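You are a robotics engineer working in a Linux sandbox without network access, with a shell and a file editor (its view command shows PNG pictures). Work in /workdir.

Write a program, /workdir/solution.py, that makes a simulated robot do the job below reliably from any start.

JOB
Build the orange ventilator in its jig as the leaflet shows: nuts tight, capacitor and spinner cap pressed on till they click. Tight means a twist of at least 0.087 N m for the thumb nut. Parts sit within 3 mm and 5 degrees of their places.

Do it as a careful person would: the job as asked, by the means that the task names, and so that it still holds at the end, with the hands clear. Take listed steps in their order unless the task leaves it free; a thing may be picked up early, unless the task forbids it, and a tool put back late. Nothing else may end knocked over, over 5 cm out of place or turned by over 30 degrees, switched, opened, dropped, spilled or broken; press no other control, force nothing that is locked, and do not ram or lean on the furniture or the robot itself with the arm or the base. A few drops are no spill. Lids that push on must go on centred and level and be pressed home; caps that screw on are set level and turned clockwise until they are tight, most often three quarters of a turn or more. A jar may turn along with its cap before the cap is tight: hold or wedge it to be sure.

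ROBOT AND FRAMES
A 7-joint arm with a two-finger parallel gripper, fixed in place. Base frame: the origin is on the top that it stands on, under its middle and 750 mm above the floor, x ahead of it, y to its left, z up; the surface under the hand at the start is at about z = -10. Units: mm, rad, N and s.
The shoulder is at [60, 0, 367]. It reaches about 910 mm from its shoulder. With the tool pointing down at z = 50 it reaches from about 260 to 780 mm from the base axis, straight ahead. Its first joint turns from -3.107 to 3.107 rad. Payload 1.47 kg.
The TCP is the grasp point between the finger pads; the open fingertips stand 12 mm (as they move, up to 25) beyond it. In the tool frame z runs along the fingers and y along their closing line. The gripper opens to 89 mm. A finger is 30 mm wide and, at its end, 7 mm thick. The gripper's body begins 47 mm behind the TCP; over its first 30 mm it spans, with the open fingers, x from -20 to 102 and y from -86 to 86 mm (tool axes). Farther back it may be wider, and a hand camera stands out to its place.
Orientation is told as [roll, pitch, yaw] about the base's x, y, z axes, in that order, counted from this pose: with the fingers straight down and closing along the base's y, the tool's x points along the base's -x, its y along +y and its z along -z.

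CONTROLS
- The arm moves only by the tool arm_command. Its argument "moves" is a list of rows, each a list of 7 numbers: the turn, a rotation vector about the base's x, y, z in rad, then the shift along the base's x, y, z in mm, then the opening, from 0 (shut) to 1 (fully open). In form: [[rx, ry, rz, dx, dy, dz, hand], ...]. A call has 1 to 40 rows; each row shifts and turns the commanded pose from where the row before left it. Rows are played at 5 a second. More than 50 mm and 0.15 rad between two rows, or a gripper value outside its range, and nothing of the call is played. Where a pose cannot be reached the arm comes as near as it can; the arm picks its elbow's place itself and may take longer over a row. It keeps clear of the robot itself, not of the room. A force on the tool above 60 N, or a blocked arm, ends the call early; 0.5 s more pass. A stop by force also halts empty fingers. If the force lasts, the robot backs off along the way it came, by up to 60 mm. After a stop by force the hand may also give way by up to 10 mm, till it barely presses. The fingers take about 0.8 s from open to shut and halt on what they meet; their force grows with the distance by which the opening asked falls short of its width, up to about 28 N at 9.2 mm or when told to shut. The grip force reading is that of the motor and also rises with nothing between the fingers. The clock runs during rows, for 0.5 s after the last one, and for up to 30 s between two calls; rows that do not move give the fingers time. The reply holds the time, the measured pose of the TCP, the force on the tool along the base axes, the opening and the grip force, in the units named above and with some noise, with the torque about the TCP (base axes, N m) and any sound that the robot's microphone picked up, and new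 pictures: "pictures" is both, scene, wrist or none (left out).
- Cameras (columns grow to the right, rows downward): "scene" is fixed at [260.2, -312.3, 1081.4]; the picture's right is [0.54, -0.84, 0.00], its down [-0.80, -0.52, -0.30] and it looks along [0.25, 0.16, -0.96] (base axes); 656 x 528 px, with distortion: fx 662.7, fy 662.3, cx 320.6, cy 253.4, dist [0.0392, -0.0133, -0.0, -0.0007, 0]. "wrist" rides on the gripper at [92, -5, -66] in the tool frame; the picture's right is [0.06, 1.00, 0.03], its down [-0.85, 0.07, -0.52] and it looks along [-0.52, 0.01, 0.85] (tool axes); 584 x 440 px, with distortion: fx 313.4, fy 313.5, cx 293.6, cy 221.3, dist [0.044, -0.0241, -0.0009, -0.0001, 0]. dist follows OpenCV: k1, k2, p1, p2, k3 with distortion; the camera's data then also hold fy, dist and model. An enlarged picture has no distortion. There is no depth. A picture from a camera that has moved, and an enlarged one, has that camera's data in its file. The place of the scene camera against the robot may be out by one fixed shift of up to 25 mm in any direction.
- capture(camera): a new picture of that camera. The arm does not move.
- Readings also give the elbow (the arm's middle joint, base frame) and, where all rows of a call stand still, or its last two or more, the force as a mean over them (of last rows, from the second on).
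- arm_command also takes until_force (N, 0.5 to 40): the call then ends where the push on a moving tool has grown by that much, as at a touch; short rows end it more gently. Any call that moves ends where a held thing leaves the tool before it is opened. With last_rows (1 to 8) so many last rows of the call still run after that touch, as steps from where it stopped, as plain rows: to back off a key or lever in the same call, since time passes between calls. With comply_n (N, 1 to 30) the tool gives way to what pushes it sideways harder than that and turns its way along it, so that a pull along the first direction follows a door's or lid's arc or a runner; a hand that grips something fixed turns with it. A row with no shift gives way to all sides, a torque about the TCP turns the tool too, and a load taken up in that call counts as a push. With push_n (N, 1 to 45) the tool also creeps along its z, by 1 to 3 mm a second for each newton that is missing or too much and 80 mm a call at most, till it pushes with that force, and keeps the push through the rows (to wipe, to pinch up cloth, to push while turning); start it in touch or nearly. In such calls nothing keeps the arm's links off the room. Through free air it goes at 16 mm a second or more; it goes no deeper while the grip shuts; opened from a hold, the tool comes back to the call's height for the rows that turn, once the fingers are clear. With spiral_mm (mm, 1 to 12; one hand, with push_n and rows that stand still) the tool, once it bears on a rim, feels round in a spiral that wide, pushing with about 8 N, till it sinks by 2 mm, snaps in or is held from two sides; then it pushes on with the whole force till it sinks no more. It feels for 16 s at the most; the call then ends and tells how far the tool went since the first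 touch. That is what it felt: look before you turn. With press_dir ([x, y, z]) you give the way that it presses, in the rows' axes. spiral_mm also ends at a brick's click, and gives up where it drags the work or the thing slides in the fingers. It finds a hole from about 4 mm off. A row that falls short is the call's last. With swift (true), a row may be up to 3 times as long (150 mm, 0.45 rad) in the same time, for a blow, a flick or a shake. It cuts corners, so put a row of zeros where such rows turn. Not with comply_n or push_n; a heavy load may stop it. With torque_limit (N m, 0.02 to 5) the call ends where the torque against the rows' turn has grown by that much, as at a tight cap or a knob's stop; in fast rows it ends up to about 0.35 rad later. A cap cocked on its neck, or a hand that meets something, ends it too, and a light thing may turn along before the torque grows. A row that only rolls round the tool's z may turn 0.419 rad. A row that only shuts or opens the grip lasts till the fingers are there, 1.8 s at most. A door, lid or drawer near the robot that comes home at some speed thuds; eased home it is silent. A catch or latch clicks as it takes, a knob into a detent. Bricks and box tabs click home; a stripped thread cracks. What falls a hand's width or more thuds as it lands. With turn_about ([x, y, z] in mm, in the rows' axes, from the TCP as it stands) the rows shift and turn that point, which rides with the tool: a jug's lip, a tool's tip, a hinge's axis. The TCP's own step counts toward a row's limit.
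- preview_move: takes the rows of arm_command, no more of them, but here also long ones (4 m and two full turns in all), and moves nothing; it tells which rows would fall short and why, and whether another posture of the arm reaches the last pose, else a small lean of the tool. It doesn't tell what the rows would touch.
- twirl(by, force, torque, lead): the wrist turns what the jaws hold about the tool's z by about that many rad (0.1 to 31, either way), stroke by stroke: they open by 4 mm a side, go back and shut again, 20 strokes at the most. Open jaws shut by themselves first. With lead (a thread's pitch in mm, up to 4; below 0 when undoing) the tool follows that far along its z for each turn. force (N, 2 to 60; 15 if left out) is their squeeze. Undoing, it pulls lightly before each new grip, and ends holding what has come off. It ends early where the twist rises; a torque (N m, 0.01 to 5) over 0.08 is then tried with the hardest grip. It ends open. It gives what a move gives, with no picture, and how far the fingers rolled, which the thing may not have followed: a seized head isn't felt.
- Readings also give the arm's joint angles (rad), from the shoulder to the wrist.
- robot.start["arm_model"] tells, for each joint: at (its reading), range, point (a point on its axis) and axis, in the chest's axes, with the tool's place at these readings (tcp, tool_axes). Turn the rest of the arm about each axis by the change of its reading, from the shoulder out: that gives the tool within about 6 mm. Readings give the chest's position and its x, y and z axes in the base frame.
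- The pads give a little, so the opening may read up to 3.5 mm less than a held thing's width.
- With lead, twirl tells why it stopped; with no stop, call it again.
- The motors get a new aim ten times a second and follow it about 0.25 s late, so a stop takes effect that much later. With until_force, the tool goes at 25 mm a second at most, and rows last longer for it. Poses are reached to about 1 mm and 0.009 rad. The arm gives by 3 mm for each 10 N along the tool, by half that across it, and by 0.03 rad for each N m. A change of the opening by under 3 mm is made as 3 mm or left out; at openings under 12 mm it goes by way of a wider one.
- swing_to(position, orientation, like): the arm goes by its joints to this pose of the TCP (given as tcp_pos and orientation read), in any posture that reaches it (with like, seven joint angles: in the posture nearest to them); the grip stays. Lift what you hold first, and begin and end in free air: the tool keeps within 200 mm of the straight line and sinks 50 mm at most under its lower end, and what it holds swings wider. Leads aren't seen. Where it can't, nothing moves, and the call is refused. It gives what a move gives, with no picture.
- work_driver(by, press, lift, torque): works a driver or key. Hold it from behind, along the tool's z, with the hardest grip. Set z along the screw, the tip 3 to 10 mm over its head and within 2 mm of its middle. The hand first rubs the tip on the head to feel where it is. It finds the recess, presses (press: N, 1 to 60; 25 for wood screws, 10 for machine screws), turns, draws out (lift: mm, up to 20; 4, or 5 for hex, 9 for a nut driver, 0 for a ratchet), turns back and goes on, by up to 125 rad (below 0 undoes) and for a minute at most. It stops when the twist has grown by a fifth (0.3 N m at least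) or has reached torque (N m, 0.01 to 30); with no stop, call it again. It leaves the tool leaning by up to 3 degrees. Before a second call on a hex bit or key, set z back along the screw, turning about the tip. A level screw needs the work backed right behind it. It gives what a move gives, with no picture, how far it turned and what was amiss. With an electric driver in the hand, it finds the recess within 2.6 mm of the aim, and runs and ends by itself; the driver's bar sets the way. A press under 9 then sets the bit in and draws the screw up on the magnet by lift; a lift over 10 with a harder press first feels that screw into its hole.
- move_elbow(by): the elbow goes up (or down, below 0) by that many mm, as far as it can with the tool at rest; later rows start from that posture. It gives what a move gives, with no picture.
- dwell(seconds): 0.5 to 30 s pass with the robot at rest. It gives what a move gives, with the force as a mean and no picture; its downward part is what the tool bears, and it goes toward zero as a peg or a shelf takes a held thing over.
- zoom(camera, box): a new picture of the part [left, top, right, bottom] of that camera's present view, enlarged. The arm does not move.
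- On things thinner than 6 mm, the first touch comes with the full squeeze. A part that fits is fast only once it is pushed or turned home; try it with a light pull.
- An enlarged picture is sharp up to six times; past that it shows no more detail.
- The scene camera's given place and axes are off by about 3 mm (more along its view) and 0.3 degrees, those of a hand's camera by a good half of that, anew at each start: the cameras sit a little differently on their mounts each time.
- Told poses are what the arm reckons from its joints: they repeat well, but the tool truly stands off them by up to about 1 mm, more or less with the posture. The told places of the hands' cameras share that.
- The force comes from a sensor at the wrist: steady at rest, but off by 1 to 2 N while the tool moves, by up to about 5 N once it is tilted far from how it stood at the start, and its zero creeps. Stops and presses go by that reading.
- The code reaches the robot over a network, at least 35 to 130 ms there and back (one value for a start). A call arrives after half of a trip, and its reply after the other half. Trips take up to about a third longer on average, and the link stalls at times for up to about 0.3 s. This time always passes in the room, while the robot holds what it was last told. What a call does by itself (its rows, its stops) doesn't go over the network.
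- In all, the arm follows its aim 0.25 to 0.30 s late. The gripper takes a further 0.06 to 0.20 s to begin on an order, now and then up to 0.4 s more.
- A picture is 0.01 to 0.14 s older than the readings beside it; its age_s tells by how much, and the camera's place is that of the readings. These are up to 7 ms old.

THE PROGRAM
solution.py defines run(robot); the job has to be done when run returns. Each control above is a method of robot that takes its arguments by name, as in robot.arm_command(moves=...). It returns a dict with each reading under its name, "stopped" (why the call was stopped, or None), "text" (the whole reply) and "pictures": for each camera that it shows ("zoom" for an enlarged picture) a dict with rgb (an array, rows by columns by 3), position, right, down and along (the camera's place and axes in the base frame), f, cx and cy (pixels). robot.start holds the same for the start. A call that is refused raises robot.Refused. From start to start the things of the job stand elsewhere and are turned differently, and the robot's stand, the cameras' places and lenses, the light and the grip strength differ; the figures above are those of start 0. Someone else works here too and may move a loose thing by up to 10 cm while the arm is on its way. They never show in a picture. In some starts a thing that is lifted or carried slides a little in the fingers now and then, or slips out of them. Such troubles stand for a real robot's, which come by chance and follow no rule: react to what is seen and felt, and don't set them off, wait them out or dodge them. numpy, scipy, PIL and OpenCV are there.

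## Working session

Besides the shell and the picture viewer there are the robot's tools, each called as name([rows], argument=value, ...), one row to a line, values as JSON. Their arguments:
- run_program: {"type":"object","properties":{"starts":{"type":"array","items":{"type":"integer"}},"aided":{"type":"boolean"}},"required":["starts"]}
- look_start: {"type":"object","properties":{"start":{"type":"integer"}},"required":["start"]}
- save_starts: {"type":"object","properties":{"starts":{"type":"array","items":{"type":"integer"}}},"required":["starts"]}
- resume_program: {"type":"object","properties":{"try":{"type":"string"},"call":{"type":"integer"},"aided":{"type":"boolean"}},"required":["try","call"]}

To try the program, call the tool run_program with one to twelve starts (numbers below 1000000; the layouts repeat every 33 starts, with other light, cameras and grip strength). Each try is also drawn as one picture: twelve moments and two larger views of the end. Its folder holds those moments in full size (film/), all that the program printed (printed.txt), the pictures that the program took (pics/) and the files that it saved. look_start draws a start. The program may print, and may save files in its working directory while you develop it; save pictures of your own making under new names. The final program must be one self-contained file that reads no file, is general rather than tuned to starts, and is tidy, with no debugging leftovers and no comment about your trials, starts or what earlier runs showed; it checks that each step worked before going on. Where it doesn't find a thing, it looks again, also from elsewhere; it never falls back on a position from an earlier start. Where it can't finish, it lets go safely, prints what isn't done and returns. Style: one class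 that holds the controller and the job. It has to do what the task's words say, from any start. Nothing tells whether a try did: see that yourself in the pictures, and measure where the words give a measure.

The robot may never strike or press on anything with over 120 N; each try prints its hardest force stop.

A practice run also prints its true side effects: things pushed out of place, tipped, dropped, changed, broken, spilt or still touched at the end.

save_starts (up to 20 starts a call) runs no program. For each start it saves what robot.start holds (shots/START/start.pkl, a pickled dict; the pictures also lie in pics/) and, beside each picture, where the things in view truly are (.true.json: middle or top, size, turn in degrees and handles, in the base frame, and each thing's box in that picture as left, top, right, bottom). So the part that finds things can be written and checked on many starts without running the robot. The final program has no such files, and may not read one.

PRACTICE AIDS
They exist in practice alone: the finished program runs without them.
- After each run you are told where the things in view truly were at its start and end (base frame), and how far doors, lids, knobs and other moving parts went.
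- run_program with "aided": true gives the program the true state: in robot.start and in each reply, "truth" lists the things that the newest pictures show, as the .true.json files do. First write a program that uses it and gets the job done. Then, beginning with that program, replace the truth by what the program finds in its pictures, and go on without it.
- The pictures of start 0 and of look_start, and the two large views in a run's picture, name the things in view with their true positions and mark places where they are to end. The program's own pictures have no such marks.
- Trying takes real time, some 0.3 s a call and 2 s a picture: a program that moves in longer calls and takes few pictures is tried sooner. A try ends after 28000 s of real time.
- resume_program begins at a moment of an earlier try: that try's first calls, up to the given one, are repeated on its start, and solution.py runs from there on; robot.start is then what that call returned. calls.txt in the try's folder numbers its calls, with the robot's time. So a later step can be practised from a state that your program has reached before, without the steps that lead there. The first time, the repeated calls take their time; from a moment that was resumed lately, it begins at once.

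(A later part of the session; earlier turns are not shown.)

```bash
cd /workdir && cat src/c_fit.py
```

```text
# ---------------------------------------------------------------- outlines
# An outline is a function of the eye's place in a part's own frame. It gives the
# edges seen from there, a row for each point: its place and the edge's direction.

def circle(radius, z, count=48, centre=(0.0, 0.0)):
    angles = (np.arange(count) + 0.5) * 2 * np.pi / count
    return np.hstack([point(centre, z) + radius * heading(angles), heading(angles + np.pi / 2)])


def near_arc(eye, radius, z, count=48, sign=1):
    edge = circle(radius, z, count)
    return edge[sign * (edge[:, :2] @ eye[:2] - radius ** 2) > 0]


def rim(eye, radius, z, count, facing):
    """A round edge: all of it where its face (1 for up, -1 for down) is seen, else its near arc."""
    return circle(radius, z, count) if facing * (eye[2] - z) > 0 else near_arc(eye, radius, z, count)


def line(start, end, count):
    start, end = np.array(start, float), np.array(end, float)
    share = (np.arange(count)[:, None] + 0.5) / count
    return np.hstack([start + share * (end - start), np.tile(unit(end - start), (count, 1))])


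def flanks(eye, radius, low, high, count, centre=(0.0, 0.0)):
    """The two contour lines of an upright cylinder."""
    offset = eye[:2] - centre
    spread = np.arccos(min(1.0, radius / max(np.hypot(*offset), 1e-6)))
    feet = [point(centre, 0) + radius * heading(bearing(offset) + s * spread) for s in (-1, 1)]
    return np.vstack([line(foot + low * UP, foot + high * UP, count) for foot in feet])


def dome(eye, radius, top, count, centre=(0.0, 0.0)):
    """The upper contour of a ball."""
    middle = point(centre, top - radius)
    across = unit(np.cross(UP, eye - middle))
    over = np.cross(unit(eye - middle), across)
    angles = np.linspace(0.3, np.pi - 0.3, count)[:, None]
    return np.hstack([middle + radius * (np.cos(angles) * across + np.sin(angles) * over),
                      np.cos(angles) * over - np.sin(angles) * across])


def stud_places():
    """The studs in the jig's frame, whose x points at the capacitor's pocket."""
    return STUD_CIRCLE * heading(np.pi / 4 + np.arange(4) * np.pi / 2)


def thread_edges(eye, stud):
    return np.vstack([flanks(eye, 2.4, STUD_TOP - 12, STUD_TOP - 4, 8, stud[:2]), dome(eye, 2.4, STUD_TOP, 12, stud[:2])])


def studs_outline(eye):
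    return np.vstack([np.vstack([thread_edges(eye, stud), flanks(eye, 2.05, 60, 88, 8, stud[:2])]) for stud in stud_places()])


def seat_outline(eye):
    return np.vstack([circle(14.33, 26.1, 72), circle(5.42, 20.3, 36)])


def jig_outline(eye):
    return np.vstack([seat_outline(eye), studs_outline(eye)])


def pocket_outline(eye):
    """The top of the pocket's walls, inside and outside."""
    edges = []
    for half in ((8.9, 17.7), (11.0, 19.8)):
        corners = [point((POCKET_OUT + a * half[0], b * half[1]), POCKET_TOP) for a, b in ((-1, -1), (1, -1), (1, 1), (-1, 1))]
        edges += [line(a, b, 12) for a, b in zip(corners, corners[1:] + corners[:1])]
    return np.vstack(edges)


def ring_outline(radius, height, bore, collar=0.0):
    def outline(eye):
        edges = [rim(eye, radius, height, 60, 1), rim(eye, radius, collar, 30 if eye[2] > height else 60, -1),
                 flanks(eye, radius, height / 3, height - 1, 5 if eye[2] > height else 10)]
        return np.vstack(edges + [circle(bore, z, 30) for z, facing in ((height, 1), (0, -1)) if facing * (eye[2] - z) > 0])
    return outline


def box_outline(length, width, height):
    half = np.array([length, width, height]) / 2

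    def outline(eye):
        facing = np.sign(eye - half * UP) * (np.abs(eye - half * UP) > half)
        edges = []
        for axis in range(3):
            a, b = (axis + 1) % 3, (axis + 2) % 3
            for sign_a, sign_b in ((-1, -1), (-1, 1), (1, -1), (1, 1)):
                if facing[a] == sign_a or facing[b] == sign_b:
                    middle, along = half * UP, np.eye(3)[axis] * (half[axis] - 2)
                    middle[a], middle[b] = middle[a] + sign_a * half[a], middle[b] + sign_b * half[b]
                    edges.append(line(middle - along, middle + along, int(half[axis])))
        return np.vstack(edges)
    return outline


def cap_outline(eye):
    """A low cylinder under a flattened dome."""
    stretch, waist = np.array([1.0, 1.0, 10.0 / 14.0]), 12.0 * UP
    sight = (eye - waist) / stretch / 14.0
    share = 1 / (sight @ sight)
    across = unit(np.cross(UP, sight))
    over = np.cross(unit(sight), across)
    angles = np.arange(60)[:, None] * np.pi / 30
    edge = sight * share + np.sqrt(1 - share) * (np.cos(angles) * across + np.sin(angles) * over)
    contour = np.hstack([waist + 14.0 * edge * stretch, (np.cos(angles) * over - np.sin(angles) * across) * stretch])
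    return np.vstack([contour[edge[:, 2] > 0], flanks(eye, 14.0, 1, 12, 6), rim(eye, 14.0, 0.0, 60, -1)])


def stator_outline(eye):
    return np.vstack([circle(42.6, 27.6, 120), near_arc(eye, 21.6, 27.6, 48, -1), flanks(eye, 42.6, 10, 26, 5)])


def shaft_outline(eye):
    return np.vstack([flanks(eye, 4.78, 72, 87, 10), flanks(eye, 2.85, 92, 116, 16), near_arc(eye, 4.78, 88.4, 20),
                      rim(eye, 1.7, 118.7, 16, 1)])


def rotor_outline(eye):
    edges = [rim(eye, 18.1, 34.4, 60, 1), rim(eye, 20.9, 31.2, 60, 1), flanks(eye, 20.9, 14, 30, 8),
             near_arc(eye, 20.9, 12.9, 40), flanks(eye, 4.75, 38, 66, 12), shaft_outline(eye)]
    return np.vstack(edges + [flanks(eye, 4.7, 1, 9, 4)] * int(eye[2] < 60))


def shell_outline(eye):
    edges = [circle(14.4, 46.4, 48), circle(5.2, 46.4, 24)]
    brim = circle(42.8, 32.3, 96)
    edges.append(brim[np.abs(brim[:, :2]).min(1) > 10])
    lug = np.vstack([circle(2.9, 32.3, 12, (STUD_CIRCLE, 0)), line((45, 7.5, 32.3), (61, 7.5, 32.3), 6),
                     line((45, -7.5, 32.3), (61, -7.5, 32.3), 6), line((62, -7, 32.3), (62, 7, 32.3), 6)])
    return np.vstack(edges + [(lug.reshape(-1, 3) @ turn(UP * k * np.pi / 2)).reshape(-1, 6) for k in range(4)])


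def hub_outline(eye):
    return np.vstack([circle(20.85, 20.7, 72), circle(3.1, 20.7, 36)])


def blade_points(radii, shares):
    """Points on the three blades, at shares of the way from a blade's low edge to its high one."""
    known = [21, 28, 35.5, 43.6, 53, 60, 67, 76, 83, 88]
    high = np.interp(radii, known, np.radians([-3, 3, 10, 15, 18, 21.5, 21, 15, 2, -18]))[:, None]
    low = np.interp(radii, known, np.radians([-66, -68, -70, -72, -71, -69, -66, -60, -50, -32]))[:, None]
    angles = (low + shares * (high - low))[None] + 2 * np.pi / 3 * np.arange(3)[:, None, None]
    return radii[:, None, None] * heading(angles) + (2.3 + 15.7 * shares)[:, None] * UP


def impeller_outline(eye):
    sides = blade_points(np.arange(28.0, 70.0, 3.0), np.array([0.0, 1.0]))
    edges = np.concatenate([(sides[:, 1:] + sides[:, :-1]) / 2, unit(np.diff(sides, axis=1))], -1)
    return np.vstack([hub_outline(eye), edges.reshape(-1, 6)])


# ---------------------------------------------------------------- the parts

def column(radius, low, high, centre=(0.0, 0.0)):
    """Points over an upright cylinder."""
    rings = [circle(radius, z, max(8, int(radius * 1.5)), centre) for z in np.linspace(low, high, int((high - low) / 7) + 2)]
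    rings += [circle(r, high, max(4, int(r * 1.5)), centre) for r in np.arange(radius - 4, 0, -4.0)]
    return np.vstack(rings)[:, :3]


def block(low, high, step):
    """Points over the faces of a box."""
    lines = [np.linspace(a, b, int((b - a) / step) + 2) for a, b in zip(low, high)]
    points = np.stack(np.meshgrid(*lines), -1).reshape(-1, 3)
    return points[((points == low) | (points == high)).any(1)]


def kind(outline, points, count, width, tips, middle=None):
    """A kind of part: its shape, how many there are, the width at which it is held and the fingertips' height on it."""
    points = np.vstack(points)
    height = points[:, 2].max()
    return SimpleNamespace(outline=outline, points=points, count=count, width=width, tips=tips, height=height,
                           radius=np.hypot(*points[:, :2].T).max(), middle=middle or height / 2)


def ring(radius, height, bore, count, tips, collar=0.0):
    return kind(ring_outline(radius, height, bore, collar), [column(radius, 0, height)], count, 2 * radius, tips)


KINDS = {
    "capacitor": kind(box_outline(16.4, 33.8, 24.4), [block((-8.2, -16.9, 0), (8.2, 16.9, 24.4), 4)], 1, 33.8, 10.0),
    "bush": ring(10.22, 13.0, 5.87, 2, 6.8),
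    "stator": kind(stator_outline, [column(42.6, 0, 27.6), column(35.6, 28, 36)], 1, 71.2, 28.6),
    "rotor": kind(rotor_outline, [column(4.75, 0, 88.4), column(20.9, 12.9, 31.2), column(18.1, 32, 34.4),
                                  column(2.85, 90, 118.7)], 1, 9.5, 58.0, middle=22.0),
    "spacer": ring(8.5, 11.3, 6.0, 1, 6.0),
    "front shell": kind(shell_outline, [column(45, 0, 32.3), column(14.4, 33, 46.4)]
                        + [column(8, 28, 32.3, 54 * heading(k * np.pi / 2)) for k in range(4)], 1, 28.8, 33.8, middle=30.0),
    "grommet": ring(7.03, 9.3, 3.6, 4, 1.5),
    "nut": ring(8.4, 12.0, 2.65, 4, 3.5, collar=2.0),
    "impeller": kind(impeller_outline, [column(20.85, 0, 20.7), blade_points(np.linspace(22, 88, 16), np.linspace(0, 1, 20))
                                        .reshape(-1, 3)], 1, 41.7, 10.5, middle=15.0),
    "cap": kind(cap_outline, [column(14, 0, 14), column(9, 15, 22)], 1, 28.0, 2.5),
}

JIG_POINTS = np.vstack([block((-62, -62, 0), (62, 62, 12), 5), block((48, -20, 31), (69, 20, POCKET_TOP), 5)]
                       + [circle(46, z, 64)[:, :3] for z in range(18, 52, 8)]
                       + [column(radius, 12, top, stud) for stud in stud_places() for radius, top in ((8, 52), (2.4, STUD_TOP))])
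STAND = block((-130, -130, 0), (137, 213, 100), 9)
TRUNK = column(55, 100, 420, SHOULDER)


# ---------------------------------------------------------------- fitting outlines to pictures

def make_pose(place, yaw=0.0, scale=1.0):
    return SimpleNamespace(place=np.array(place, float), axes=turn(UP * yaw), scale=scale, match=0.0)


def shifted(pose, step):
    """The pose after a shift step[:3], a turn step[3:6] and a growth step[6]."""
    return SimpleNamespace(place=pose.place + step[:3], axes=turn(step[3:6]) @ pose.axes,
                           scale=pose.scale + step[6], match=pose.match)


def placed(pose, local):
    return pose.place + pose.scale * np.asarray(local, float) @ pose.axes.T


def drawn(view, outline, pose):
    """The outline's points that this view shows: in the part's frame, as pixels, and their normals."""
    edges = outline((view.eye - pose.place) @ pose.axes / pose.scale)
    pixels = project(view, placed(pose, edges[:, :3]))
    along = project(view, placed(pose, edges[:, :3] + 0.05 * edges[:, 3:])) - pixels
    normals = unit(along[:, ::-1] * [1, -1] + 1e-12)
    keep = in_frame(view, pixels, 2)
    return edges[keep, :3], pixels[keep], normals[keep]


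def contrast(difference):
    """The strength of an edge; a change of hue counts for more than one of lightness."""
    return np.sqrt(np.square(difference) @ np.float32([1, 4, 4]))


def edge_offsets(view, pixels, normals, reach):
    """How far along each normal the likeliest edge lies, and whether there is one."""
    steps = np.arange(-reach - 1.5, reach + 1.51, 0.25)
    values = sample(tones(view), pixels[:, None] + steps[None, :, None] * normals[:, None])
    strength, steps = contrast(values[:, 10:] - values[:, :-10]), steps[5:-5]
    peak = (strength[:, 1:-1] >= strength[:, :-2]) & (strength[:, 1:-1] > strength[:, 2:])
    strength, steps = strength[:, 1:-1] * peak, steps[1:-1]
    best = (np.sqrt(strength) * np.exp(-0.5 * (steps / reach) ** 2)).argmax(1)
    return steps[best], strength[np.arange(len(best)), best] > 0.07


def fit(views, outline, pose, freedom, reaches=(10, 7, 5, 3, 2), search=0.0, mount=None):
    """Draws the pose onto the edges in the views.

    `freedom` holds the expected errors of the pose, a row of seven numbers (see `shifted`) for each.
    With `search`, each view is first swept that far. With `mount`, the expected errors of the
    camera's mount, a fix for these is found too.
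    """
    freedom = np.atleast_2d(np.array(freedom, float))
    count = len(freedom)

    def state(x):
        fix = None if mount is None else x[count:] * mount
        return shifted(pose, x[:count] @ freedom), views if fix is None else [remount(v, fix) for v in views], fix

    def errors(x, marks):
        now, cameras, _ = state(x)
        return np.concatenate([((project(camera, placed(now, local)) - seen) * normals).sum(1)
                               for camera, (local, seen, normals) in zip(cameras, marks)])

    for view in views:
        tones(view)
    x = np.zeros(count + (0 if mount is None else 6))
    match = 0.0
    for reach in reaches:
        now, cameras, _ = state(x)
        marks, total = [], 0
        for camera in cameras:
            start = sweep(camera, outline, now, search) if search and reach == reaches[0] else now
            local, pixels, normals = drawn(camera, outline, start)
            total += len(local)
            if len(local):
                offsets, found = edge_offsets(camera, pixels, normals, reach)
                local, pixels, normals = local[found], (pixels + offsets[:, None] * normals)[found], normals[found]
            marks.append((local, pixels, normals))
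        error = errors(x, marks)
        if len(error) < 8:
            match = 0.0
            break
        slopes = np.array([errors(x + 1e-3 * e, marks) - error for e in np.eye(len(x))]).T / 1e-3
        step = np.zeros(len(x))
        for slack in (16, 4, 2, 1, 1, 1, 1, 1):
            weight = 0.3 / (1 + ((error + slopes @ step) / (slack * max(0.5, reach / 5))) ** 2)
            step = -np.linalg.solve(slopes.T * weight @ slopes + np.eye(len(x)), slopes.T * weight @ error + x)
        x = x + step
        match = float((np.abs(errors(x, marks)) < 1.2).sum() / total)
    found, _, fix = state(x)
    found.match, found.fix = match, fix
    return found


def freedom(across=0.0, up=0.0, tilt=0.0, yaw=0.0, scale=0.0):
    spread = np.array([across, across, up, tilt, tilt, yaw, scale])
    return np.diag(spread)[spread > 0]


def edge_map(view, sector):
    """How clearly each pixel lies on an edge whose normal points into this eighth of a half turn."""
    if sector not in view.edges:
        by_y, by_x = np.gradient(cv2.GaussianBlur(tones(view), (0, 0), 1.5), axis=(0, 1))
        for k, (c, s, _) in enumerate(heading(np.arange(8) * np.pi / 8).astype(np.float32)):
            clear = np.maximum(contrast(c * by_x + s * by_y) - contrast(c * by_y - s * by_x), 0)
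            view.edges[k] = clear / (clear + 0.02)
    return view.edges[sector]


def sweep(view, outline, pose, radius):
    """Slides the pose level, by up to `radius`, to where most of its outline lies on edges."""
    local, pixels, normals = drawn(view, outline, pose)
    if len(pixels) < 8:
        return SimpleNamespace(**{**vars(pose), "match": 0.0})
    middle = placed(pose, local.mean(0))
    span = int(min(radius * view.focal[0] / ((middle - view.eye) @ view.axes[:, 2]), 260)) + 2
    sectors = np.round(np.arctan2(normals[:, 1], normals[:, 0]) / np.pi * 8).astype(int) % 8
    score = np.zeros((2 * span + 1, 2 * span + 1), np.float32)
    for sector in set(sectors):
        edge = np.pad(edge_map(view, sector), span)
        for u, v in np.round(pixels[sectors == sector]).astype(int):
            score += edge[v:v + 2 * span + 1, u:u + 2 * span + 1]
    v, u = np.unravel_index(score.argmax(), score.shape)
    shift = on_level(view, project(view, middle) + [u - span, v - span], middle[2]) - middle
    found = shifted(pose, np.r_[shift, 0, 0, 0, 0])
    found.match = float(score.max() / len(pixels))
    return found


def resting(name, middle, scale, yaw=0.0, pitch=0.0):
    """The pose of a part that rests on the table with its middle over this point, tipped about its own y."""
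    part = KINDS[name]
    pose = make_pose(middle, yaw, scale)
    pose.axes = pose.axes @ turn([0.0, pitch, 0.0])
    pose.place = pose.place - scale * point(part.middle * pose.axes[:, 2], (part.points @ pose.axes[2]).min())
    return pose


def pitch_of(axes):
    return float(np.arctan2(-axes[2, 0], axes[2, 2]))
```

```bash
cd /workdir && cat src/d_find.py src/d_hand.py
```

```text
# ---------------------------------------------------------------- finding things

# The half widths of the patch that a part covers on the table, and how far its middle may lie from the patch's.
PATCHES = {"grommet": (2, 11, 7), "spacer": (2, 13, 9), "nut": (2, 14, 7), "bush": (2, 16, 9), "cap": (2, 20, 12),
           "capacitor": (2, 22, 15), "rotor": (7, 30, 15), "stator": (22, 56, 18), "front shell": (30, 56, 18),
           "impeller": (19, 42, 70)}


def jig_sightings(view, level):
    """Places where a red bowl stands on a warm-coloured plate, the likeliest first."""
    step = 2.0
    grid = level_grid([400, -100, level], 700, step)
    pixels = project(view, grid)
    tone, seen = sample(tones(view), pixels), in_frame(view, pixels)
    red, warm = np.clip((tone[..., 1] - 0.3) / 0.25, 0, 1) * seen, (tone[..., 1] > 0.05) * seen

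    def band(image, inner, outer):
        return (disc_mean(image, outer / step) * outer ** 2
                - disc_mean(image, inner / step) * inner ** 2) / (outer ** 2 - inner ** 2)

    bowl = band(red, 17, 46)
    score = (bowl - 0.5 * disc_mean(red, 11 / step) + 0.5 * band(warm, 48, 60) - 0.5 * band(warm, 95, 130)
             - 0.5 * band(red, 50, 58)) * (bowl > 0.5)
    found = []
    while score.max() > 0.2 and len(found) < 3:
        place = grid[np.unravel_index(score.argmax(), score.shape)]
        found.append(place)
        score[np.linalg.norm(grid - place, axis=-1) < 70] = 0
    return found


def pocket_bearing(view, centre, table):
    """The way from the jig's axis to the dark walls of the capacitor's pocket, and how dark they are."""
    corners = [point((POCKET_OUT + a * 10, b * 18.8), POCKET_TOP - 2) for a, b in ((-1, -1), (1, -1), (1, 1), (-1, 1))]
    walls = np.vstack([line(a, b, 12)[:, :3] for a, b in zip(corners, corners[1:] + corners[:1])])
    floor = point((POCKET_OUT, 0), POCKET_FLOOR) + (walls - walls.mean(0)) * 0.5
    angles = np.radians(np.arange(0.0, 360.0, 1.0))
    poses = [make_pose(point(centre, table), angle) for angle in angles]
    wall_tone, floor_tone = (sample(tones(view), project(view, np.array([placed(p, part) for p in poses])))
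                             for part in (walls, floor))
    score = np.minimum(floor_tone[..., 1], 0.8).mean(1) + (floor_tone - wall_tone)[..., :2].sum(-1).mean(1)
    return angles[score.argmax()], float(score.max())


def finger_mask(view, tcp, axes, gap):
    """The pixels of a wrist picture that the fingers cover."""
    mask = np.zeros(view.rgb.shape[:2], np.uint8)
    low, high, _ = hand_boxes(gap, gap)
    for least, most in zip(low[-6:], high[-6:]):
        corners = block(least - 4, most + 4, 500) @ axes.T + tcp
        cv2.fillConvexPoly(mask, cv2.convexHull(np.int32(np.clip(project(view, corners), -3000, 3000))), 1)
    return mask > 0


def bare_table(view, typical, hidden):
    """The pixels that show the table's own top, in light or in shadow."""
    tone = tones(view)
    ground = np.broadcast_to(np.float32(typical), tone.shape)
    for dark, tolerance, sigma in ((1.0, 0.16, 40), (0.8, 0.11, 20), (0.7, 0.10, 10)):
        light, red, blue = np.moveaxis(tone - ground, -1, 0)
        like = (np.hypot(red, blue) < tolerance) & (light > -dark) & (light < 0.6 * dark) & ~hidden
        like = ndimage.binary_erosion(like, np.ones((3, 3))).astype(np.float32)
        weight = cv2.GaussianBlur(like, (0, 0), sigma)[..., None]
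        ground = (cv2.GaussianBlur(tone * like[..., None], (0, 0), sigma) + 0.01 * ground) / (weight + 0.01)
    light, red, blue = np.moveaxis(tone - ground, -1, 0)
    bare = (np.hypot(red, blue) < 0.11) & (light > -0.7) & (light < 0.35) & ~hidden
    labels, _ = ndimage.label(ndimage.binary_erosion(bare))
    sizes = np.bincount(labels.ravel())
    return ndimage.binary_dilation((labels > 0) & (sizes[labels] > 0.15 * sizes[1:].max(initial=0)))


def lumps(covered):
    """The cells of a map in the middle of its covered patches, widest first, and each one's half width."""
    depth = ndimage.gaussian_filter(ndimage.distance_transform_edt(covered), 0.8) * MAP_STEP
    labels, count = ndimage.label((depth >= ndimage.maximum_filter(depth, 7)) & (depth > 2.8), np.ones((3, 3)))
    cells = np.round(ndimage.center_of_mass(labels > 0, labels, range(1, count + 1))).astype(int)
    return sorted(((depth[tuple(cell)], tuple(cell)) for cell in cells), reverse=True)


def coloured_like(name, view, pose, table_tone):
    """Whether the picture has this part's colour where the part would be."""
    part = KINDS[name]
    inside = placed(pose, 0.85 * part.points + 0.15 * part.middle * UP)
    tone = sample(tones(view), project(view, inside))
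    light, red, blue = np.percentile(tone[:, 0], 75) - table_tone[0], np.median(tone[:, 1]), np.percentile(tone[:, 2], 25)
    neutral = abs(red) < 0.3 and blue > -0.38
    return {"bush": red > 0.05 and blue < -0.35, "nut": red < 0.5 and blue < -0.2, "grommet": neutral and light < -0.2,
            "rotor": neutral and light < 0.6, "stator": red < 0.6 and blue < -0.25, "front shell": red > 0.6,
            "impeller": red < -0.25 and blue > -0.05}.get(name, neutral and light > 0.05)


def attitudes(name, tumbled):
    """The yaws and pitches in which a part is looked for; `tumbled` adds those after a fall."""
    def all_round(pitches, period, count):
        return [(period * k / count, pitch) for pitch in pitches for k in range(count)]

    if name == "capacitor":
        return all_round((-QUARTER, 0.0), np.pi, 18)
    if name == "rotor":
        return [(0.0, 0.0)] + all_round(ROTOR_PITCHES, 2 * np.pi, 72)
    if name in ("front shell", "impeller"):
        return all_round((0.0,), QUARTER if name == "front shell" else 2 * np.pi / 3, 24)
    if name == "cap" and tumbled:
        return [(0.0, 0.0), (0.0, np.pi)] + all_round((QUARTER,), 2 * np.pi, 24)
    return [(0.0, 0.0)] + (all_round((QUARTER,), 2 * np.pi, 24) if tumbled else [])


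def recognise(view, name, middle, scale, tumbled, search):
    """The pose near this point of the table in which the part best explains the view."""
    part, poses = KINDS[name], []
    for yaw, pitch in attitudes(name, tumbled):
        pose = resting(name, middle, scale, yaw, pitch)
        seen = placed(pose, part.middle * UP)
        pose.place += point(on_level(view, project(view, middle + 6 * UP), seen[2]) - seen, 0)
        poses.append(sweep(view, part.outline, pose, search))
    rough = max(poses, key=lambda pose: pose.match + 0.05 * pose.axes[2, 2])
    pose = fit([view], part.outline, rough, freedom(across=2, yaw=0.05, scale=0.01), (5, 3, 2))
    pose.match = (pose.match + rough.match) / 2
    return pose


def read_label(view, pose):
    """The capacitor's pose with x through its label and z toward the bold line, and whether the print was seen."""
    def reversed_about(pose, axis):
        flipped = SimpleNamespace(**vars(pose))
        flipped.axes = pose.axes @ turn(np.pi * np.eye(3)[axis])
        flipped.place = pose.place + pose.scale * 12.2 * (pose.axes - flipped.axes)[:, 2]
        return flipped

    facing = unit(view.eye - pose.place) @ pose.axes[:, 0]
    if abs(facing) < 0.35:
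        return pose, False
    pose = pose if facing > 0 else reversed_about(pose, 2)
    y, z = np.meshgrid(np.linspace(-13, 13, 105), np.linspace(21.5, 2.9, 76))
    light = sample(tones(view), project(view, placed(pose, np.stack([0 * y + 8.2, y, z], -1))))[..., 0].copy()
    ink = cv2.morphologyEx(light, cv2.MORPH_BLACKHAT, np.ones((13, 13), np.uint8))
    upper, lower = ink[:38].mean(), ink[38:].mean()
    if max(upper, lower) < 0.07:
        return reversed_about(pose, 2), False
    return (pose if upper > lower else reversed_about(pose, 0)), True


def make_thing(name, pose, sure=True):
    """A part on the table; `sure` tells whether it is known which way round it lies."""
    return SimpleNamespace(name=name, pose=pose, points=placed(pose, KINDS[name].points), sure=sure, failed=[])


# ---------------------------------------------------------------- room for the hand

def hand_boxes(gap, closed):
    """The hand as boxes in the tool's frame: least corner, greatest corner, and the room that each wants."""
    tip, inner = tip_reach(closed), gap / 2
    boxes = [((-37, -50, -150), (37, 50, -75), 15), ((-25, -50, -75), (25, 50, -45), 10),
             ((-14, -min(inner + 49, 86), -85), (14, min(inner + 49, 86), -38), 12),
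             ((-55, -16, -117), (-33, 16, -78), 15), ((20, -25, -110), (107, 18, -58), 15),
             ((-50, -50, -300), (50, 50, -150), 25)]
    for low, high, near, far in ((closed / 2 + 1, inner + 7, tip - 8, tip), (closed / 2 + 1, inner + 13, tip - 38, tip - 8),
                                 (inner, inner + 30, -40, tip - 38)):
        boxes += [((-15, low, near), (15, high, far), 6), ((-15, -high, near), (15, -low, far), 6)]
    return [np.array(column, float) for column in zip(*boxes)]


def crowding(obstacles, place, axes, gap, closed):
    """How badly the hand would be hemmed in at this pose: 0 with room all round, 1 or more at a touch."""
    low, high, room = hand_boxes(gap, closed)
    local = (obstacles[np.linalg.norm(obstacles - place, axis=1) < 330] - place) @ axes
    if not len(local):
        return 0.0
    clear = np.maximum(low[:, None] - local, local - high[:, None]).max(-1).min(1)
    return float((np.maximum(1 - clear / room, 0) ** 2).sum())
```

```bash
cd /workdir && cat src/e_arm.py src/f_scan.py
```

```text
class Trouble(Exception):
    """A step went wrong."""


class Assembler:
    """Drives the robot through the job."""

    def __init__(self, robot):
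        self.robot = robot
        self.model = robot.start["arm_model"]
        self.aim_axes = np.eye(3)
        self.note(robot.start)
        self.opening = self.gap
        self.lens = make_view(robot.start["pictures"]["wrist"])
        self.lens_place = (self.lens.eye - self.tcp) @ self.axes
        self.lens_axes = self.axes.T @ self.lens.axes
        self.mount_fix = np.zeros(6)
        self.table, self.scale = -6.0, 1.0
        self.jig = None
        self.things, self.clutter, self.built = [], np.zeros((0, 3)), []
        self.cells = self.bare = self.seen = self.table_tone = None
        self.held = None

    # ------------------------------------------------------------ the arm

    def note(self, reply):
        self.reply = reply
        self.tcp = np.array(reply["tcp_pos"], float)
        self.axes = Rotation.from_euler("xyz", reply["orientation"]).as_matrix() @ TOOL_DOWN
        self.joints = np.array(reply["joint angles"], float)
        self.force = np.array(reply["wrist_force"], float)
        self.gap = float(reply["finger_gap"])
        self.aim = self.tcp
        if np.linalg.norm(turn_vector(self.axes @ self.aim_axes.T)) > 0.012:
            self.aim_axes = self.axes
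        return reply

    def forward(self, joints):
        """The tool's place and axes at these joint angles, and each joint's axis and a point on it."""
        turned, shift = np.eye(3), np.array(self.robot.start["chest position"], float)
        lines, points = [], []
        for axis, pivot, angle in zip(unit(np.array(self.model["axis"])), np.array(self.model["point"]),
                                      joints - self.model["at"]):
            lines.append(turned @ axis)
            points.append(turned @ pivot + shift)
            own = cv2.Rodrigues(axis * angle)[0]
            shift, turned = shift + turned @ (pivot - own @ pivot), turned @ own
        return (turned @ self.model["tcp"] + shift, turned @ np.array(self.model["tool_axes"]).T,
                np.array(lines), np.array(points))

    def posture(self, place, axes):
        """Joint angles for this pose with the elbow straight up; None where they come near a limit."""
        azimuth = bearing(place[:2] - SHOULDER)
        joints = np.array([azimuth, 0.4, 0.0, 1.9, 0.0, 0.9, wrap(azimuth - side_of(axes))])
        free = [0, 1, 3, 4, 5, 6]
        for _ in range(40):
            at, now, lines, points = self.forward(joints)
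            error = np.r_[(place - at) / 300, cv2.Rodrigues(axes @ now.T)[0].ravel()]
            if np.linalg.norm(error) < 5e-4:
                joints[6] = wrap(joints[6])
                low, high = np.array(self.model["range"]).T
                roomy = (joints > low + 0.05).all() and (joints < high - 0.05).all() and joints[3] > 0.55
                return joints if roomy else None
            slopes = np.vstack([np.cross(lines, at - points).T / 300, lines.T])[:, free]
            step = slopes.T @ np.linalg.solve(slopes @ slopes.T + 1e-3 * np.eye(6), error)
            joints[free] += step * min(1.0, 0.4 / np.abs(step).max())
        return None

    def play(self, rows, **options):
        for first in range(0, len(rows), 40):
            self.note(self.robot.arm_command(moves=np.array(rows[first:first + 40], float).tolist(), **options))
            if self.reply["stopped"]:
                break
        return self.reply["stopped"]

    def rows_to(self, place, axes, step=45.0):
        shift, twist = place - self.aim, turn_vector(axes @ self.aim_axes.T)
        count = int(max(1, np.ceil(np.linalg.norm(shift) / step), np.ceil(np.linalg.norm(twist) / 0.14)))
        self.aim, self.aim_axes = np.array(place, float), axes
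        return [[*twist / count, *shift / count, self.opening / FULL_GAP]] * count

    def still(self, count):
        return [[0, 0, 0, 0, 0, 0, self.opening / FULL_GAP]] * count

    def move(self, place=None, axes=None, step=45.0, rest=1, **options):
        """A straight move; tells why it was stopped, if it was."""
        rows = self.rows_to(self.tcp if place is None else place, self.aim_axes if axes is None else axes, step)
        return self.play(rows + self.still(0 if options else rest), **options)

    def way_across(self, place, axes):
        """Poses on the way to this one, round the robot's base, with the wrist turning within its range."""
        start, first, last = self.aim, side_of(self.aim_axes), side_of(axes)
        from_azimuth, to_azimuth = bearing(start[:2] - SHOULDER), bearing(place[:2] - SHOULDER)
        first = from_azimuth - self.joints[6] + wrap(first - from_azimuth + self.joints[6])
        last = to_azimuth + wrap(last - to_azimuth)
        leans = [turn_vector(tool_axes(side).T @ a) for side, a in ((first, self.aim_axes), (last, axes))]
        nearest = min(300.0, apart(start, SHOULDER), apart(place, SHOULDER))
        count = int(np.ceil(max(np.linalg.norm(place - start) / 42, abs(last - first) / 0.14,
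                                np.linalg.norm(leans[1] - leans[0]) / 0.1, 1)))
        for share in np.arange(1, count + 1) / count:
            at = start + (place - start) * share
            out = at[:2] - SHOULDER
            at[:2] = SHOULDER + unit(out) * max(np.linalg.norm(out), nearest)
            yield at, tool_axes(first + (last - first) * share) @ turn(leans[0] + (leans[1] - leans[0]) * share)

    def overhead(self, place, axes):
        """A place over this one that is clear of all on the table and within reach."""
        above = point(place, max(place[2], self.table + TRAVEL_HEIGHT))
        outward = heading(bearing(place[:2] - SHOULDER))
        for shift in (0, -15, 15, -30, 30, -50, 50, -80, 80, -120):
            if self.posture(above + shift * outward, axes) is not None:
                return above + shift * outward
        return above

    def raise_elbow(self):
        """Takes the elbow back to straight up where it has drifted aside."""
        joints = self.posture(self.aim, self.aim_axes)
        if abs(self.joints[2]) > 0.3 and joints is not None:
            angles = Rotation.from_matrix(self.aim_axes @ TOOL_DOWN).as_euler("xyz")
            try:
                self.note(self.robot.swing_to(position=self.aim.tolist(), orientation=angles.tolist(), like=joints.tolist()))
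            except self.robot.Refused:
                self.note(self.robot.move_elbow(by=150))

    def follow(self, poses):
        stopped = self.play([row for at, axes in poses for row in self.rows_to(at, axes, 49.0)])
        if stopped or np.linalg.norm(self.tcp - poses[-1][0]) > 10:
            raise Trouble("the arm did not get where it was sent")

    def travel(self, place, axes):
        """Goes to a pose over the top of all that stands on the table."""
        place = np.array(place, float)
        if np.linalg.norm(place - self.aim) > 25 or np.linalg.norm(turn_vector(axes @ self.aim_axes.T)) > 0.15:
            self.follow([(self.overhead(self.aim, self.aim_axes), self.aim_axes)])
            self.follow(list(self.way_across(self.overhead(place, axes), axes)))
            self.raise_elbow()
        self.follow([(place, axes), (place, axes)])

    # ------------------------------------------------------------ the cameras

    def picture(self, camera="wrist"):
        view = make_view(self.robot.capture(camera=camera)["pictures"][camera])
        return remount(view, self.mount_fix) if camera == "wrist" else view

    def wrist_view(self):
        """The wrist camera where it is now, without a new picture."""
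        view = SimpleNamespace(**vars(self.lens))
        view.eye, view.axes = self.tcp + self.axes @ self.lens_place, self.axes @ self.lens_axes
        return remount(view, self.mount_fix)

    def close_up(self, points, margin):
        """An enlarged wrist picture that takes in these points and a margin about them."""
        view, points = self.wrist_view(), np.atleast_2d(points)
        pixels = project(view, points)
        pad = margin * view.focal[0] / max(((points - view.eye) @ view.axes[:, 2]).min(), 50.0)
        size = np.array(view.rgb.shape[1::-1])
        low, high = np.clip(pixels.min(0) - pad, 0, size - 20), np.clip(pixels.max(0) + pad, 20, size)
        box = [int(v) for v in (*low, *np.maximum(high, low + 20))]
        return remount(make_view(self.robot.zoom(camera="wrist", box=box)["pictures"]["zoom"]), self.mount_fix)

    def look_down(self, target, height, side):
        """Takes the wrist camera over the target, looking straight down, as near to `side` as can be reached."""
        for pull in (0, 60, -60, 120, -120, 200):
            eye = point(target[:2] - pull * unit(target[:2] - SHOULDER), self.table + height)
            for offset in sorted(np.arange(-3.0, 3.1, 0.25), key=abs):
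                down = -heading(side + offset)
                axes = np.array([np.cross(down, -UP), down, -UP]).T @ self.lens_axes.T
                place = eye - axes @ self.lens_place
                if self.posture(place, axes) is not None:
                    return self.travel(place, axes)
        raise Trouble("no view from above can be reached")

    def look_at(self, target, distance, side):
        """Puts the target in the middle of the wrist camera's picture, with the fingers down."""
        axes = tool_axes(side)
        self.travel(target - axes @ (self.lens_axes[:, 2] * distance + self.lens_place), axes)

    # ------------------------------------------------------------ the jig

    def sight_jig(self, guess):
        """Looks down on a place; the jig's pose and the picture of it if it is there."""
        self.look_down(guess, 330, bearing(guess[:2] - SHOULDER) + 1.6)
        for place in jig_sightings(self.picture(), self.table + 34)[:2]:
            view = self.close_up(place, 80)
            for centre in jig_sightings(view, self.table + 34)[:1]:
                seat = sweep(view, seat_outline, make_pose(point(centre, self.table)), 10)
                seat = fit([view], seat_outline, seat, freedom(across=2, up=3, scale=0.03), (5, 3, 2))
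                pose = make_pose(seat.place, pocket_bearing(view, seat.place, self.table)[0])
                pose = fit([view], jig_outline, pose, freedom(across=2, up=5, yaw=0.03, scale=0.03), (12, 9, 6, 4, 3, 2))
                if pose.match > 0.55:
                    return pose, view
        return None, None

    def find_jig(self):
        """Finds the jig, and from views all round it the kit's scale, the table and the camera's true mount."""
        guesses = jig_sightings(make_view(self.robot.start["pictures"]["scene"]), 25)[:2]
        guesses += [point(SHOULDER, 0) + 470 * heading(azimuth) for azimuth in (-0.2, 0.5, -0.9, 0.15, -0.55, -1.3)]
        for guess in guesses:
            pose, top = self.sight_jig(guess)
            if pose is not None:
                break
        else:
            raise Trouble("the jig was not found")
        azimuth, views = bearing(pose.place[:2] - SHOULDER), [top]
        for side, distance, aside in ((2.5, 230, 0), (1.1, 300, 60), (-1.1, 300, -60), (-2.5, 230, 0)):
            self.look_at(pose.place + 60 * UP + aside * heading(azimuth + side + np.pi / 2), distance, azimuth + side)
            views.append(self.close_up(np.vstack([placed(pose, stud_places() + STUD_TOP * UP), pose.place + 20 * UP]), 14))
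        self.jig = fit(views, jig_outline, pose, freedom(across=3, up=5, yaw=0.03, scale=0.03),
                       (10, 9, 7, 5, 4, 3, 2, 2), mount=np.array([2, 2, 2, 0.003, 0.003, 0.003]))
        self.mount_fix, self.table, self.scale = self.jig.fix, self.jig.place[2], self.jig.scale
        return views

    # ------------------------------------------------------------ the table

    def cell_of(self, places):
        """Rows and columns of the map at these places."""
        local = ((places - self.jig.place) @ self.jig.axes)[..., 1::-1]
        cells = np.clip(np.round((local + MAP_HALF) / MAP_STEP).astype(int), 0, len(self.cells) - 1)
        return cells[..., 0], cells[..., 1]

    def shade(self, view, points, margin):
        """The cells of the map that these points cover, as seen in the view."""
        mask = np.zeros(self.bare.shape, np.float32)
        mask[self.cell_of(view.eye + (points - view.eye) * (view.eye[2] - self.cells[0, 0, 2]) / (view.eye[2] - points[:, 2:]))] = 1
        return disc_mean(mask, margin / MAP_STEP) > 1e-3

    def scan(self, target, height=400.0, turned=0.0, tumbled=()):
        """Looks down on the table about this place, and brings the map and the list of things up to date."""
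        self.opening = FULL_GAP
        self.look_down(target, height, bearing(-self.jig.axes[:, 0]) + turned)
        view = self.picture()
        hidden = finger_mask(view, self.tcp, self.axes, self.gap)
        pixels = project(view, self.cells)
        seen = in_frame(view, pixels, 3) & (sample(np.uint8(hidden), pixels) == 0)
        if self.table_tone is None:
            local = (self.cells - self.jig.place) @ self.jig.axes
            about = seen & (local[..., 0] > -100) & (np.abs(np.linalg.norm(local, axis=-1) - 170) < 70)
            self.table_tone = np.median(sample(tones(view), pixels)[about], 0)
        bare = seen & (sample(np.float32(bare_table(view, self.table_tone, hidden)), pixels) > 0.5)
        self.things = [thing for thing in self.things if not self.gone(thing, view, bare)]
        known = ~seen | self.shade(view, np.vstack(self.built + [thing.points for thing in self.things]), 5)
        for size, cell in lumps(~bare):
            place = self.cells[cell]
            if not known[cell] and size < 56 and apart(place, view.eye) < 0.85 * height and apart(place, SHOULDER) < 880:
                self.things.append(self.identify(point(place, self.table), size, tumbled))
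                known |= self.shade(view, self.things[-1].points, 5)
        parts = self.shade(view, np.vstack(self.built + [thing.points for thing in self.things if thing.name]), 9)
        self.seen |= seen
        self.bare |= bare | (seen & parts)
        self.clutter = self.clutter_points()

    def gone(self, thing, view, bare):
        """Whether bare table shows where this thing was."""
        body = ndimage.binary_erosion(self.shade(view, thing.points, 4), iterations=3)
        return body.any() and bare[body].mean() > 0.5

    def identify(self, middle, size, tumbled):
        """The part that makes a patch of this half width on the table; a thing without a name if it is none."""
        view, found = self.close_up(middle, 110 if size > 18 else 80), []
        for name, (least, most, search) in PATCHES.items():
            if self.loose[name] and least < size < most:
                pose = recognise(view, name, middle, self.scale, name in tumbled, search)
                if pose.match > 0.64 and coloured_like(name, view, pose, self.table_tone):
                    found.append(make_thing(name, pose))
        if not found:
            return SimpleNamespace(name=None, points=middle + column(size, 0, min(45, 3 * size)))
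        thing = max(found, key=lambda thing: thing.pose.match)
        if thing.name == "capacitor":
            thing = make_thing(thing.name, *read_label(view, thing.pose))
        middle = placed(thing.pose, KINDS[thing.name].middle * UP)
        self.things = [other for other in self.things if apart(other.points.mean(0), middle) > KINDS[thing.name].radius
                       or other.name not in (None, thing.name)]
        return thing

    def clutter_points(self):
        """Points on what covers the table besides the parts; a large thing behind the jig rises like the leaflet."""
        covered, (rows, columns) = ~self.bare, np.indices(self.bare.shape)
        large = cv2.morphologyEx(np.uint8(covered), cv2.MORPH_OPEN, np.ones((65, 65), np.uint8)) > 0
        front = np.minimum.accumulate(np.where(covered, len(covered) - 1, columns)[:, ::-1], axis=1)[:, ::-1]
        depth = (front - columns) * MAP_STEP
        rising = large & (front < len(covered) / 2) & self.seen[rows, front - 8] & (depth < 280)
        heights = np.where(rising, np.minimum(2 * depth, 280), 45 * (self.seen & ndimage.binary_opening(covered)))
        heights, cells = ndimage.maximum_filter(heights, 2)[::3, ::3], self.cells[::3, ::3] - 6 * UP
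        lowest = ndimage.minimum_filter(heights, 3)
        walls = [cells[(lowest < z - 12) & (z < heights)] + z * UP for z in range(13, 280, 9)]
        return np.vstack(walls + [cells[heights > 0] + heights[heights > 0, None] * UP, STAND])

    def obstacles(self, but=None):
        """Points on all that the hand has to keep clear of."""
        return np.vstack([self.clutter] + self.built + [thing.points for thing in self.things if thing is not but])

    def named(self, name):
        return [thing for thing in self.things if thing.name == name]

    def survey(self):
        """Maps the table round the jig and finds the parts on it."""
        self.cells = self.jig.place + level_grid(6 * UP, MAP_HALF, MAP_STEP) @ self.jig.axes.T
        self.bare, self.seen = np.zeros((2, *self.cells.shape[:2]), bool)
        self.built = [placed(self.jig, JIG_POINTS)]
        for aside in (0, 300, -300):
            self.scan(placed(self.jig, (40, aside, 0)), 480)
        if not self.named("rotor"):
            self.search("rotor")

    def search(self, name):
        """Looks for a part from more and more places, first where it was last met."""
        places = [(150, 0), (0, 200), (0, -200), (220, 250), (220, -250), (-60, 0), (-60, 400), (-60, -400), (380, 0)]
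        views = [(placed(self.jig, point(xy, 0)), turned) for turned in (1.2, -1.2) for xy in places]
        if name in self.last_met:
            views = [(self.last_met[name], 0.0), (self.last_met[name], 2.0)] + views
        for target, turned in views:
            self.things = [thing for thing in self.things if thing.name or apart(thing.points[0], target) > 260]
            self.scan(target, 400, turned, tumbled=(name,))
            if self.named(name):
                return
        raise Trouble(f"no {name} was found", final=True)

    def free_spots(self, radius):
        """Places well within reach with the most room round them, the best first."""
        covered = ~self.bare
        covered[self.cell_of(self.obstacles())] = True
        room = ndimage.distance_transform_edt(~covered) * MAP_STEP
        reach = np.linalg.norm(self.cells[..., :2] - SHOULDER, axis=-1)
        merit = (np.minimum(room, radius + 110) - np.maximum(np.abs(reach - 450) - 90, 0)
                 - 0.04 * np.linalg.norm(self.cells - self.tcp, axis=-1))
        merit[(room < radius + 20) | (np.abs(reach - 470) > 190)] = -np.inf
        spots = []
        while len(spots) < 6 and merit.max() > -np.inf:
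            spots.append(point(self.cells[np.unravel_index(merit.argmax(), merit.shape)], self.table))
            merit[np.linalg.norm(self.cells - spots[-1], axis=-1) < 60] = -np.inf
        return spots

    def feel_table(self):
        """Touches the table with the fingertips, which puts its height and the camera's mount right."""
        for spot in self.free_spots(20):
            poses = [(spot + tip_reach(20) * UP, tool_axes(side)) for side in SIDES]
            for index in self.roomiest(poses, 20, 20)[:1]:
                place, axes = poses[index]
                self.opening = 20.0
                self.travel(place + 14 * UP, axes)
                if self.move(place - 8 * UP, step=1.5, until_force=2.5):
                    error = self.tcp[2] - tip_reach(self.gap) - self.table
                    self.mount_fix[:3] -= error * self.lens_axes[2]
                    self.table += error
                    for pose in [self.jig] + [thing.pose for thing in self.things if thing.name]:
                        pose.place[2] += error
                    return
        raise Trouble("the table was not felt", final=True)
```

```bash
cd /workdir && cat dev/old_handle.py dev/harness.py dev/build.sh dev/lg.sh dev/t_scan.py; ls dev/t*.py; ls runs
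```

```text
    # ------------------------------------------------------------ taking parts

    def obstacles(self, but=None):
        """Points on all that the hand has to keep clear of."""
        return np.vstack([self.clutter] + self.built + [thing.points for thing in self.things if thing is not but])

    def best_side(self, place, sides, gap, closed, but=None, lean=0.0):
        """Of these sides for the camera, the one within reach that leaves the hand most room."""
        obstacles, azimuth = self.obstacles(but), bearing(place[:2] - SHOULDER)
        costs = [crowding(obstacles, place, tool_axes(side, lean), gap, closed) + 0.02 * wrap(side - azimuth) ** 2
                 for side in sides]
        for index in np.argsort(costs):
            axes = tool_axes(sides[index], lean)
            if all(self.posture(place + rise * UP, axes) is not None for rise in (0, 70)):
                return sides[index]
        return None

    def measure(self, name, pose, search=12.0):
        """A part's pose on the table, from a close picture."""
        part = KINDS[name]
        view = self.close_up(placed(pose, part.outline((self.wrist_view().eye - pose.place) @ pose.axes)[:, :3]), search + 4)
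        pose = sweep(view, part.outline, pose, search)
        return fit([view], part.outline, pose, freedom(across=2, yaw=0.1, scale=0.02), (10, 7, 5, 3, 2))

    def grip(self, opening):
        self.opening = opening
        self.play(self.still(1))

    def held_pose(self):
        held = self.held
        return SimpleNamespace(place=self.tcp + self.axes @ held.place, axes=self.axes @ held.axes, scale=held.scale, match=0.0)

    def hold(self, name, pose):
        self.held = SimpleNamespace(name=name, place=(pose.place - self.tcp) @ self.axes, axes=self.axes.T @ pose.axes,
                                    scale=pose.scale, gap=self.gap)

    def take(self, thing, sides=None, tips=None):
        part, pose = KINDS[thing.name], thing.pose
        width = part.width * self.scale
        gap = min(FULL_GAP, width + 14)
        rise = ((part.tips if tips is None else tips) * self.scale + tip_reach(width)) * UP
        sides = np.arange(24) * np.pi / 12 if sides is None else sides
        side = self.best_side(pose.place + rise, sides, gap, width, thing)
        if side is None:
            raise Trouble(f"the {thing.name} is out of reach")
        axes = tool_axes(side)
        self.opening = FULL_GAP
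        self.travel(pose.place + (part.height + 65) * UP, axes)
        pose = self.measure(thing.name, pose)
        if part.radius > 17 and thing.name != "rotor" and thing.name != "stator":
            axes = tool_axes(side + wrap(bearing(pose.axes[:, 0]) - bearing(thing.pose.axes[:, 0])))
        self.opening = gap
        self.move(pose.place + (part.height + 8 + tip_reach(gap)) * UP, axes, rest=2)
        self.lower(pose.place + rise, 4.0)
        self.grip(0.0)
        view = self.close_up(placed(pose, part.outline((self.wrist_view().eye - pose.place) @ pose.axes)[:, :3]), 6)
        pose = fit([view], part.outline, pose, freedom(across=1, yaw=0.03, scale=0.01), (10, 7, 5, 3, 2))
        self.hold(thing.name, pose)
        self.things.remove(thing)
        self.move(self.aim + 15 * UP, step=8.0, rest=0)

    def lower(self, place, force, step=5.0):
        """Goes to the place slowly, taking out what the tool stands aside; tells whether it met something."""
        self.play(self.rows_to(point(place, self.tcp[2] - 1), self.aim_axes) + self.rows_to(place, self.aim_axes, step),
                  until_force=force)
        return self.reply["stopped"]

    # ------------------------------------------------------------ putting parts in

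    def sight(self, outline, pose, spread=1.0):
        """One picture of the held part and of where it is to go; gives the pose of the latter."""
        part, mine = KINDS[self.held.name], self.held_pose()
        eye = self.wrist_view().eye
        points = [placed(p, o((eye - p.place) @ p.axes)[:, :3]) for o, p in ((part.outline, mine), (outline, pose))]
        view = self.close_up(points[0], 7)
        x, y, z = self.axes.T
        slips = [[*x * 1.5, 0, 0, 0, 0], [*y * 0.3, 0, 0, 0, 0], [*z * 1.5, 0, 0, 0, 0], [0, 0, 0, *y * 0.03, 0]]
        mine = fit([view], part.outline, mine, slips, (14, 10, 7, 5, 3, 2))
        self.hold(self.held.name, mine)
        return fit([self.close_up(points[1], 5)], outline, pose, freedom(across=spread), (10, 7, 5, 3, 2))

    def tcp_for(self, foot, axes=None):
        """Where the TCP is when the held part's foot is here."""
        return foot - (self.aim_axes if axes is None else axes) @ self.held.place

    def let_go(self, clear=8.0, rise=25.0):
        self.grip(min(FULL_GAP, self.held.gap + clear))
        self.held = None
        self.move(self.aim + rise * UP, step=10.0, rest=0)


# ================= dev harness
import pickle, traceback, os, re, sys
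np.set_printoptions(precision=2, suppress=True, linewidth=160)
LOG = open('log.txt', 'w')
def log(*a):
    print(*a, file=LOG, flush=True)
CUR = []
_note = Assembler.note
def note(self, reply):
    CUR[:] = [self]; return _note(self, reply)
Assembler.note = note
def err(r):
    if not CUR: return ''
    a = CUR[0]; ax = Rotation.from_euler('xyz', r['orientation']).as_matrix() @ TOOL_DOWN
    return f" e{(r['tcp_pos'] - a.aim).round(1).tolist()} r{(turn_vector(ax @ a.aim_axes.T) * 1e3).round().astype(int).tolist()}".replace(', ', ',')
class Counting:
    def __init__(s, robot, n=0):
        s._r, s.n, s.start, s.Refused = robot, n, robot.start, robot.Refused
    def __getattr__(s, name):
        f = getattr(s._r, name)
        def call(**k):
            s.n += 1
            try:
                r = f(**k)
            except s._r.Refused as e:
                log(f'#{s.n} {name} REFUSED', str(e)[:200]); raise
            if name not in ('zoom', 'capture'):
                extra = [l for l in r['text'].split('\n') if not re.match(r'(time|tcp_pos|orientation|wrist_force|ft_torque|finger_gap|grip_force|joint angles|elbow|chest|joints allow|mean force)', l)]
                o = {a: b for a, b in k.items() if a not in ('moves', 'position', 'orientation', 'like')}
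                log(f"#{s.n} t{r['time']:.0f} {name[:5]}{len(k.get('moves', []))} {o or ''} p{r['tcp_pos']}{err(r)} F{r['wrist_force']} gap{r['finger_gap']} gf{r['grip_force']} q3={r['joint angles'][2]:.1f}", ' | '.join(extra)[:400])
            return r
        return call
_fit = fit
FITS = [0]
def fit(views, outline, pose, *a, **k):
    r = _fit(views, outline, pose, *a, **k)
    FITS[0] += 1
    who = sys._getframe(1).f_code.co_name
    log(f'  fit{FITS[0]} {who} match {r.match:.2f} at {r.place} moved {r.place - pose.place} turn {np.degrees(turn_vector(r.axes @ pose.axes.T))} scale {r.scale:.3f}')
    if len(views) == 1:
        im = views[0].rgb.copy()
        for u, v in drawn(views[0], outline, r)[1]:
            cv2.circle(im, (int(u * 16), int(v * 16)), 20, (255, 0, 255), -1, cv2.LINE_AA, 4)
        cv2.imwrite(f'fit{FITS[0]:03d}.jpg', im[..., ::-1])
    return r
def save_state(a, tag):
    d = {k: v for k, v in vars(a).items() if k not in ('robot', 'reply') and not callable(v)}
    pickle.dump((a.robot.n, a.robot.start['chest position'], d), open(f'state_{tag}.pkl', 'wb'))
    log(f'== state {tag} at call {a.robot.n}')
def load_state(robot, path):
    n, chest, d = pickle.load(open(path, 'rb'))
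    a = Assembler.__new__(Assembler); vars(a).update(d)
    a.robot = Counting(robot, n); a.reply = robot.start; CUR[:] = [a]
    return a
def guarded(f):
    def run(robot):
        try:
            f(robot)
        except Exception:
            log(traceback.format_exc()); print(traceback.format_exc()[-700:])
    return run

def lean_views(x):
    if isinstance(x, SimpleNamespace) and hasattr(x, 'tones'): x.tones = None; x.edges = {}
    elif isinstance(x, dict): [lean_views(v) for v in x.values()]
    elif isinstance(x, (list, tuple)): [lean_views(v) for v in x]
    return x
def peek(a, z=60, side=2, half=75):
    a.opening = 89; a.look_at(a.jig.place + z * UP, 230, bearing(a.jig.place[:2] - SHOULDER) + side); v = a.close_up(a.jig.place + z * UP, half)
    FITS[0] += 1; cv2.imwrite(f'fit{FITS[0]:03d}.jpg', v.rgb[..., ::-1]); return v
#!/bin/bash
cd /workdir; cat src/*.py "$@" > solution.py; python3 -m py_compile solution.py
#!/bin/bash
# log without the plain free-air moves
grep -vE "^#[0-9]+ t[0-9]+ (arm_c[0-9]+|swing0)  p.* F\[-?0\.[0-9], -?0\.[0-9], -?[0-9]\.[0-9]\] gap[0-9.]+ gf[0-9.-]+ q3=[-0-9.]+ $" $1/log.txt | sed -e 's/the force on the tool changed by as much as was asked.*lies[^|]*/F/' | cut -c1-${2:-220}
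@guarded
def run(robot):
    a = Assembler(Counting(robot)); a.dump = []
    cal = a.find_jig(); a.survey()
    pickle.dump(lean_views(dict(cal=cal, dump=a.dump, jig=a.jig, bare=a.bare, seen=a.seen, tone=a.table_tone, clutter=a.clutter)), open('data.pkl', 'wb'))
    save_state(a, 'survey') if 0 else None
    print(len(a.dump), len({id(d['crop']) for d in a.dump}))
dev/t1.py
dev/t_collect.py
dev/t_rot.py
dev/t_scan.py
002_start3
003_start3
004_start3
005_start3
006_start0
006_start8
007_start0
007_start1
007_start10
007_start11
007_start14
007_start15
007_start18
007_start19
007_start5
007_start8
008_start0
008_start19
008_start3
009_start3
010_start3
011_start3
012_start3
013_start3
014_start3
015_start3
016_start3
017_start3
018_start11
018_start18
018_start8
019_start11
020_start11
021_start0
021_start11
021_start13
021_start16
021_start18
021_start2
021_start5
021_start8
```

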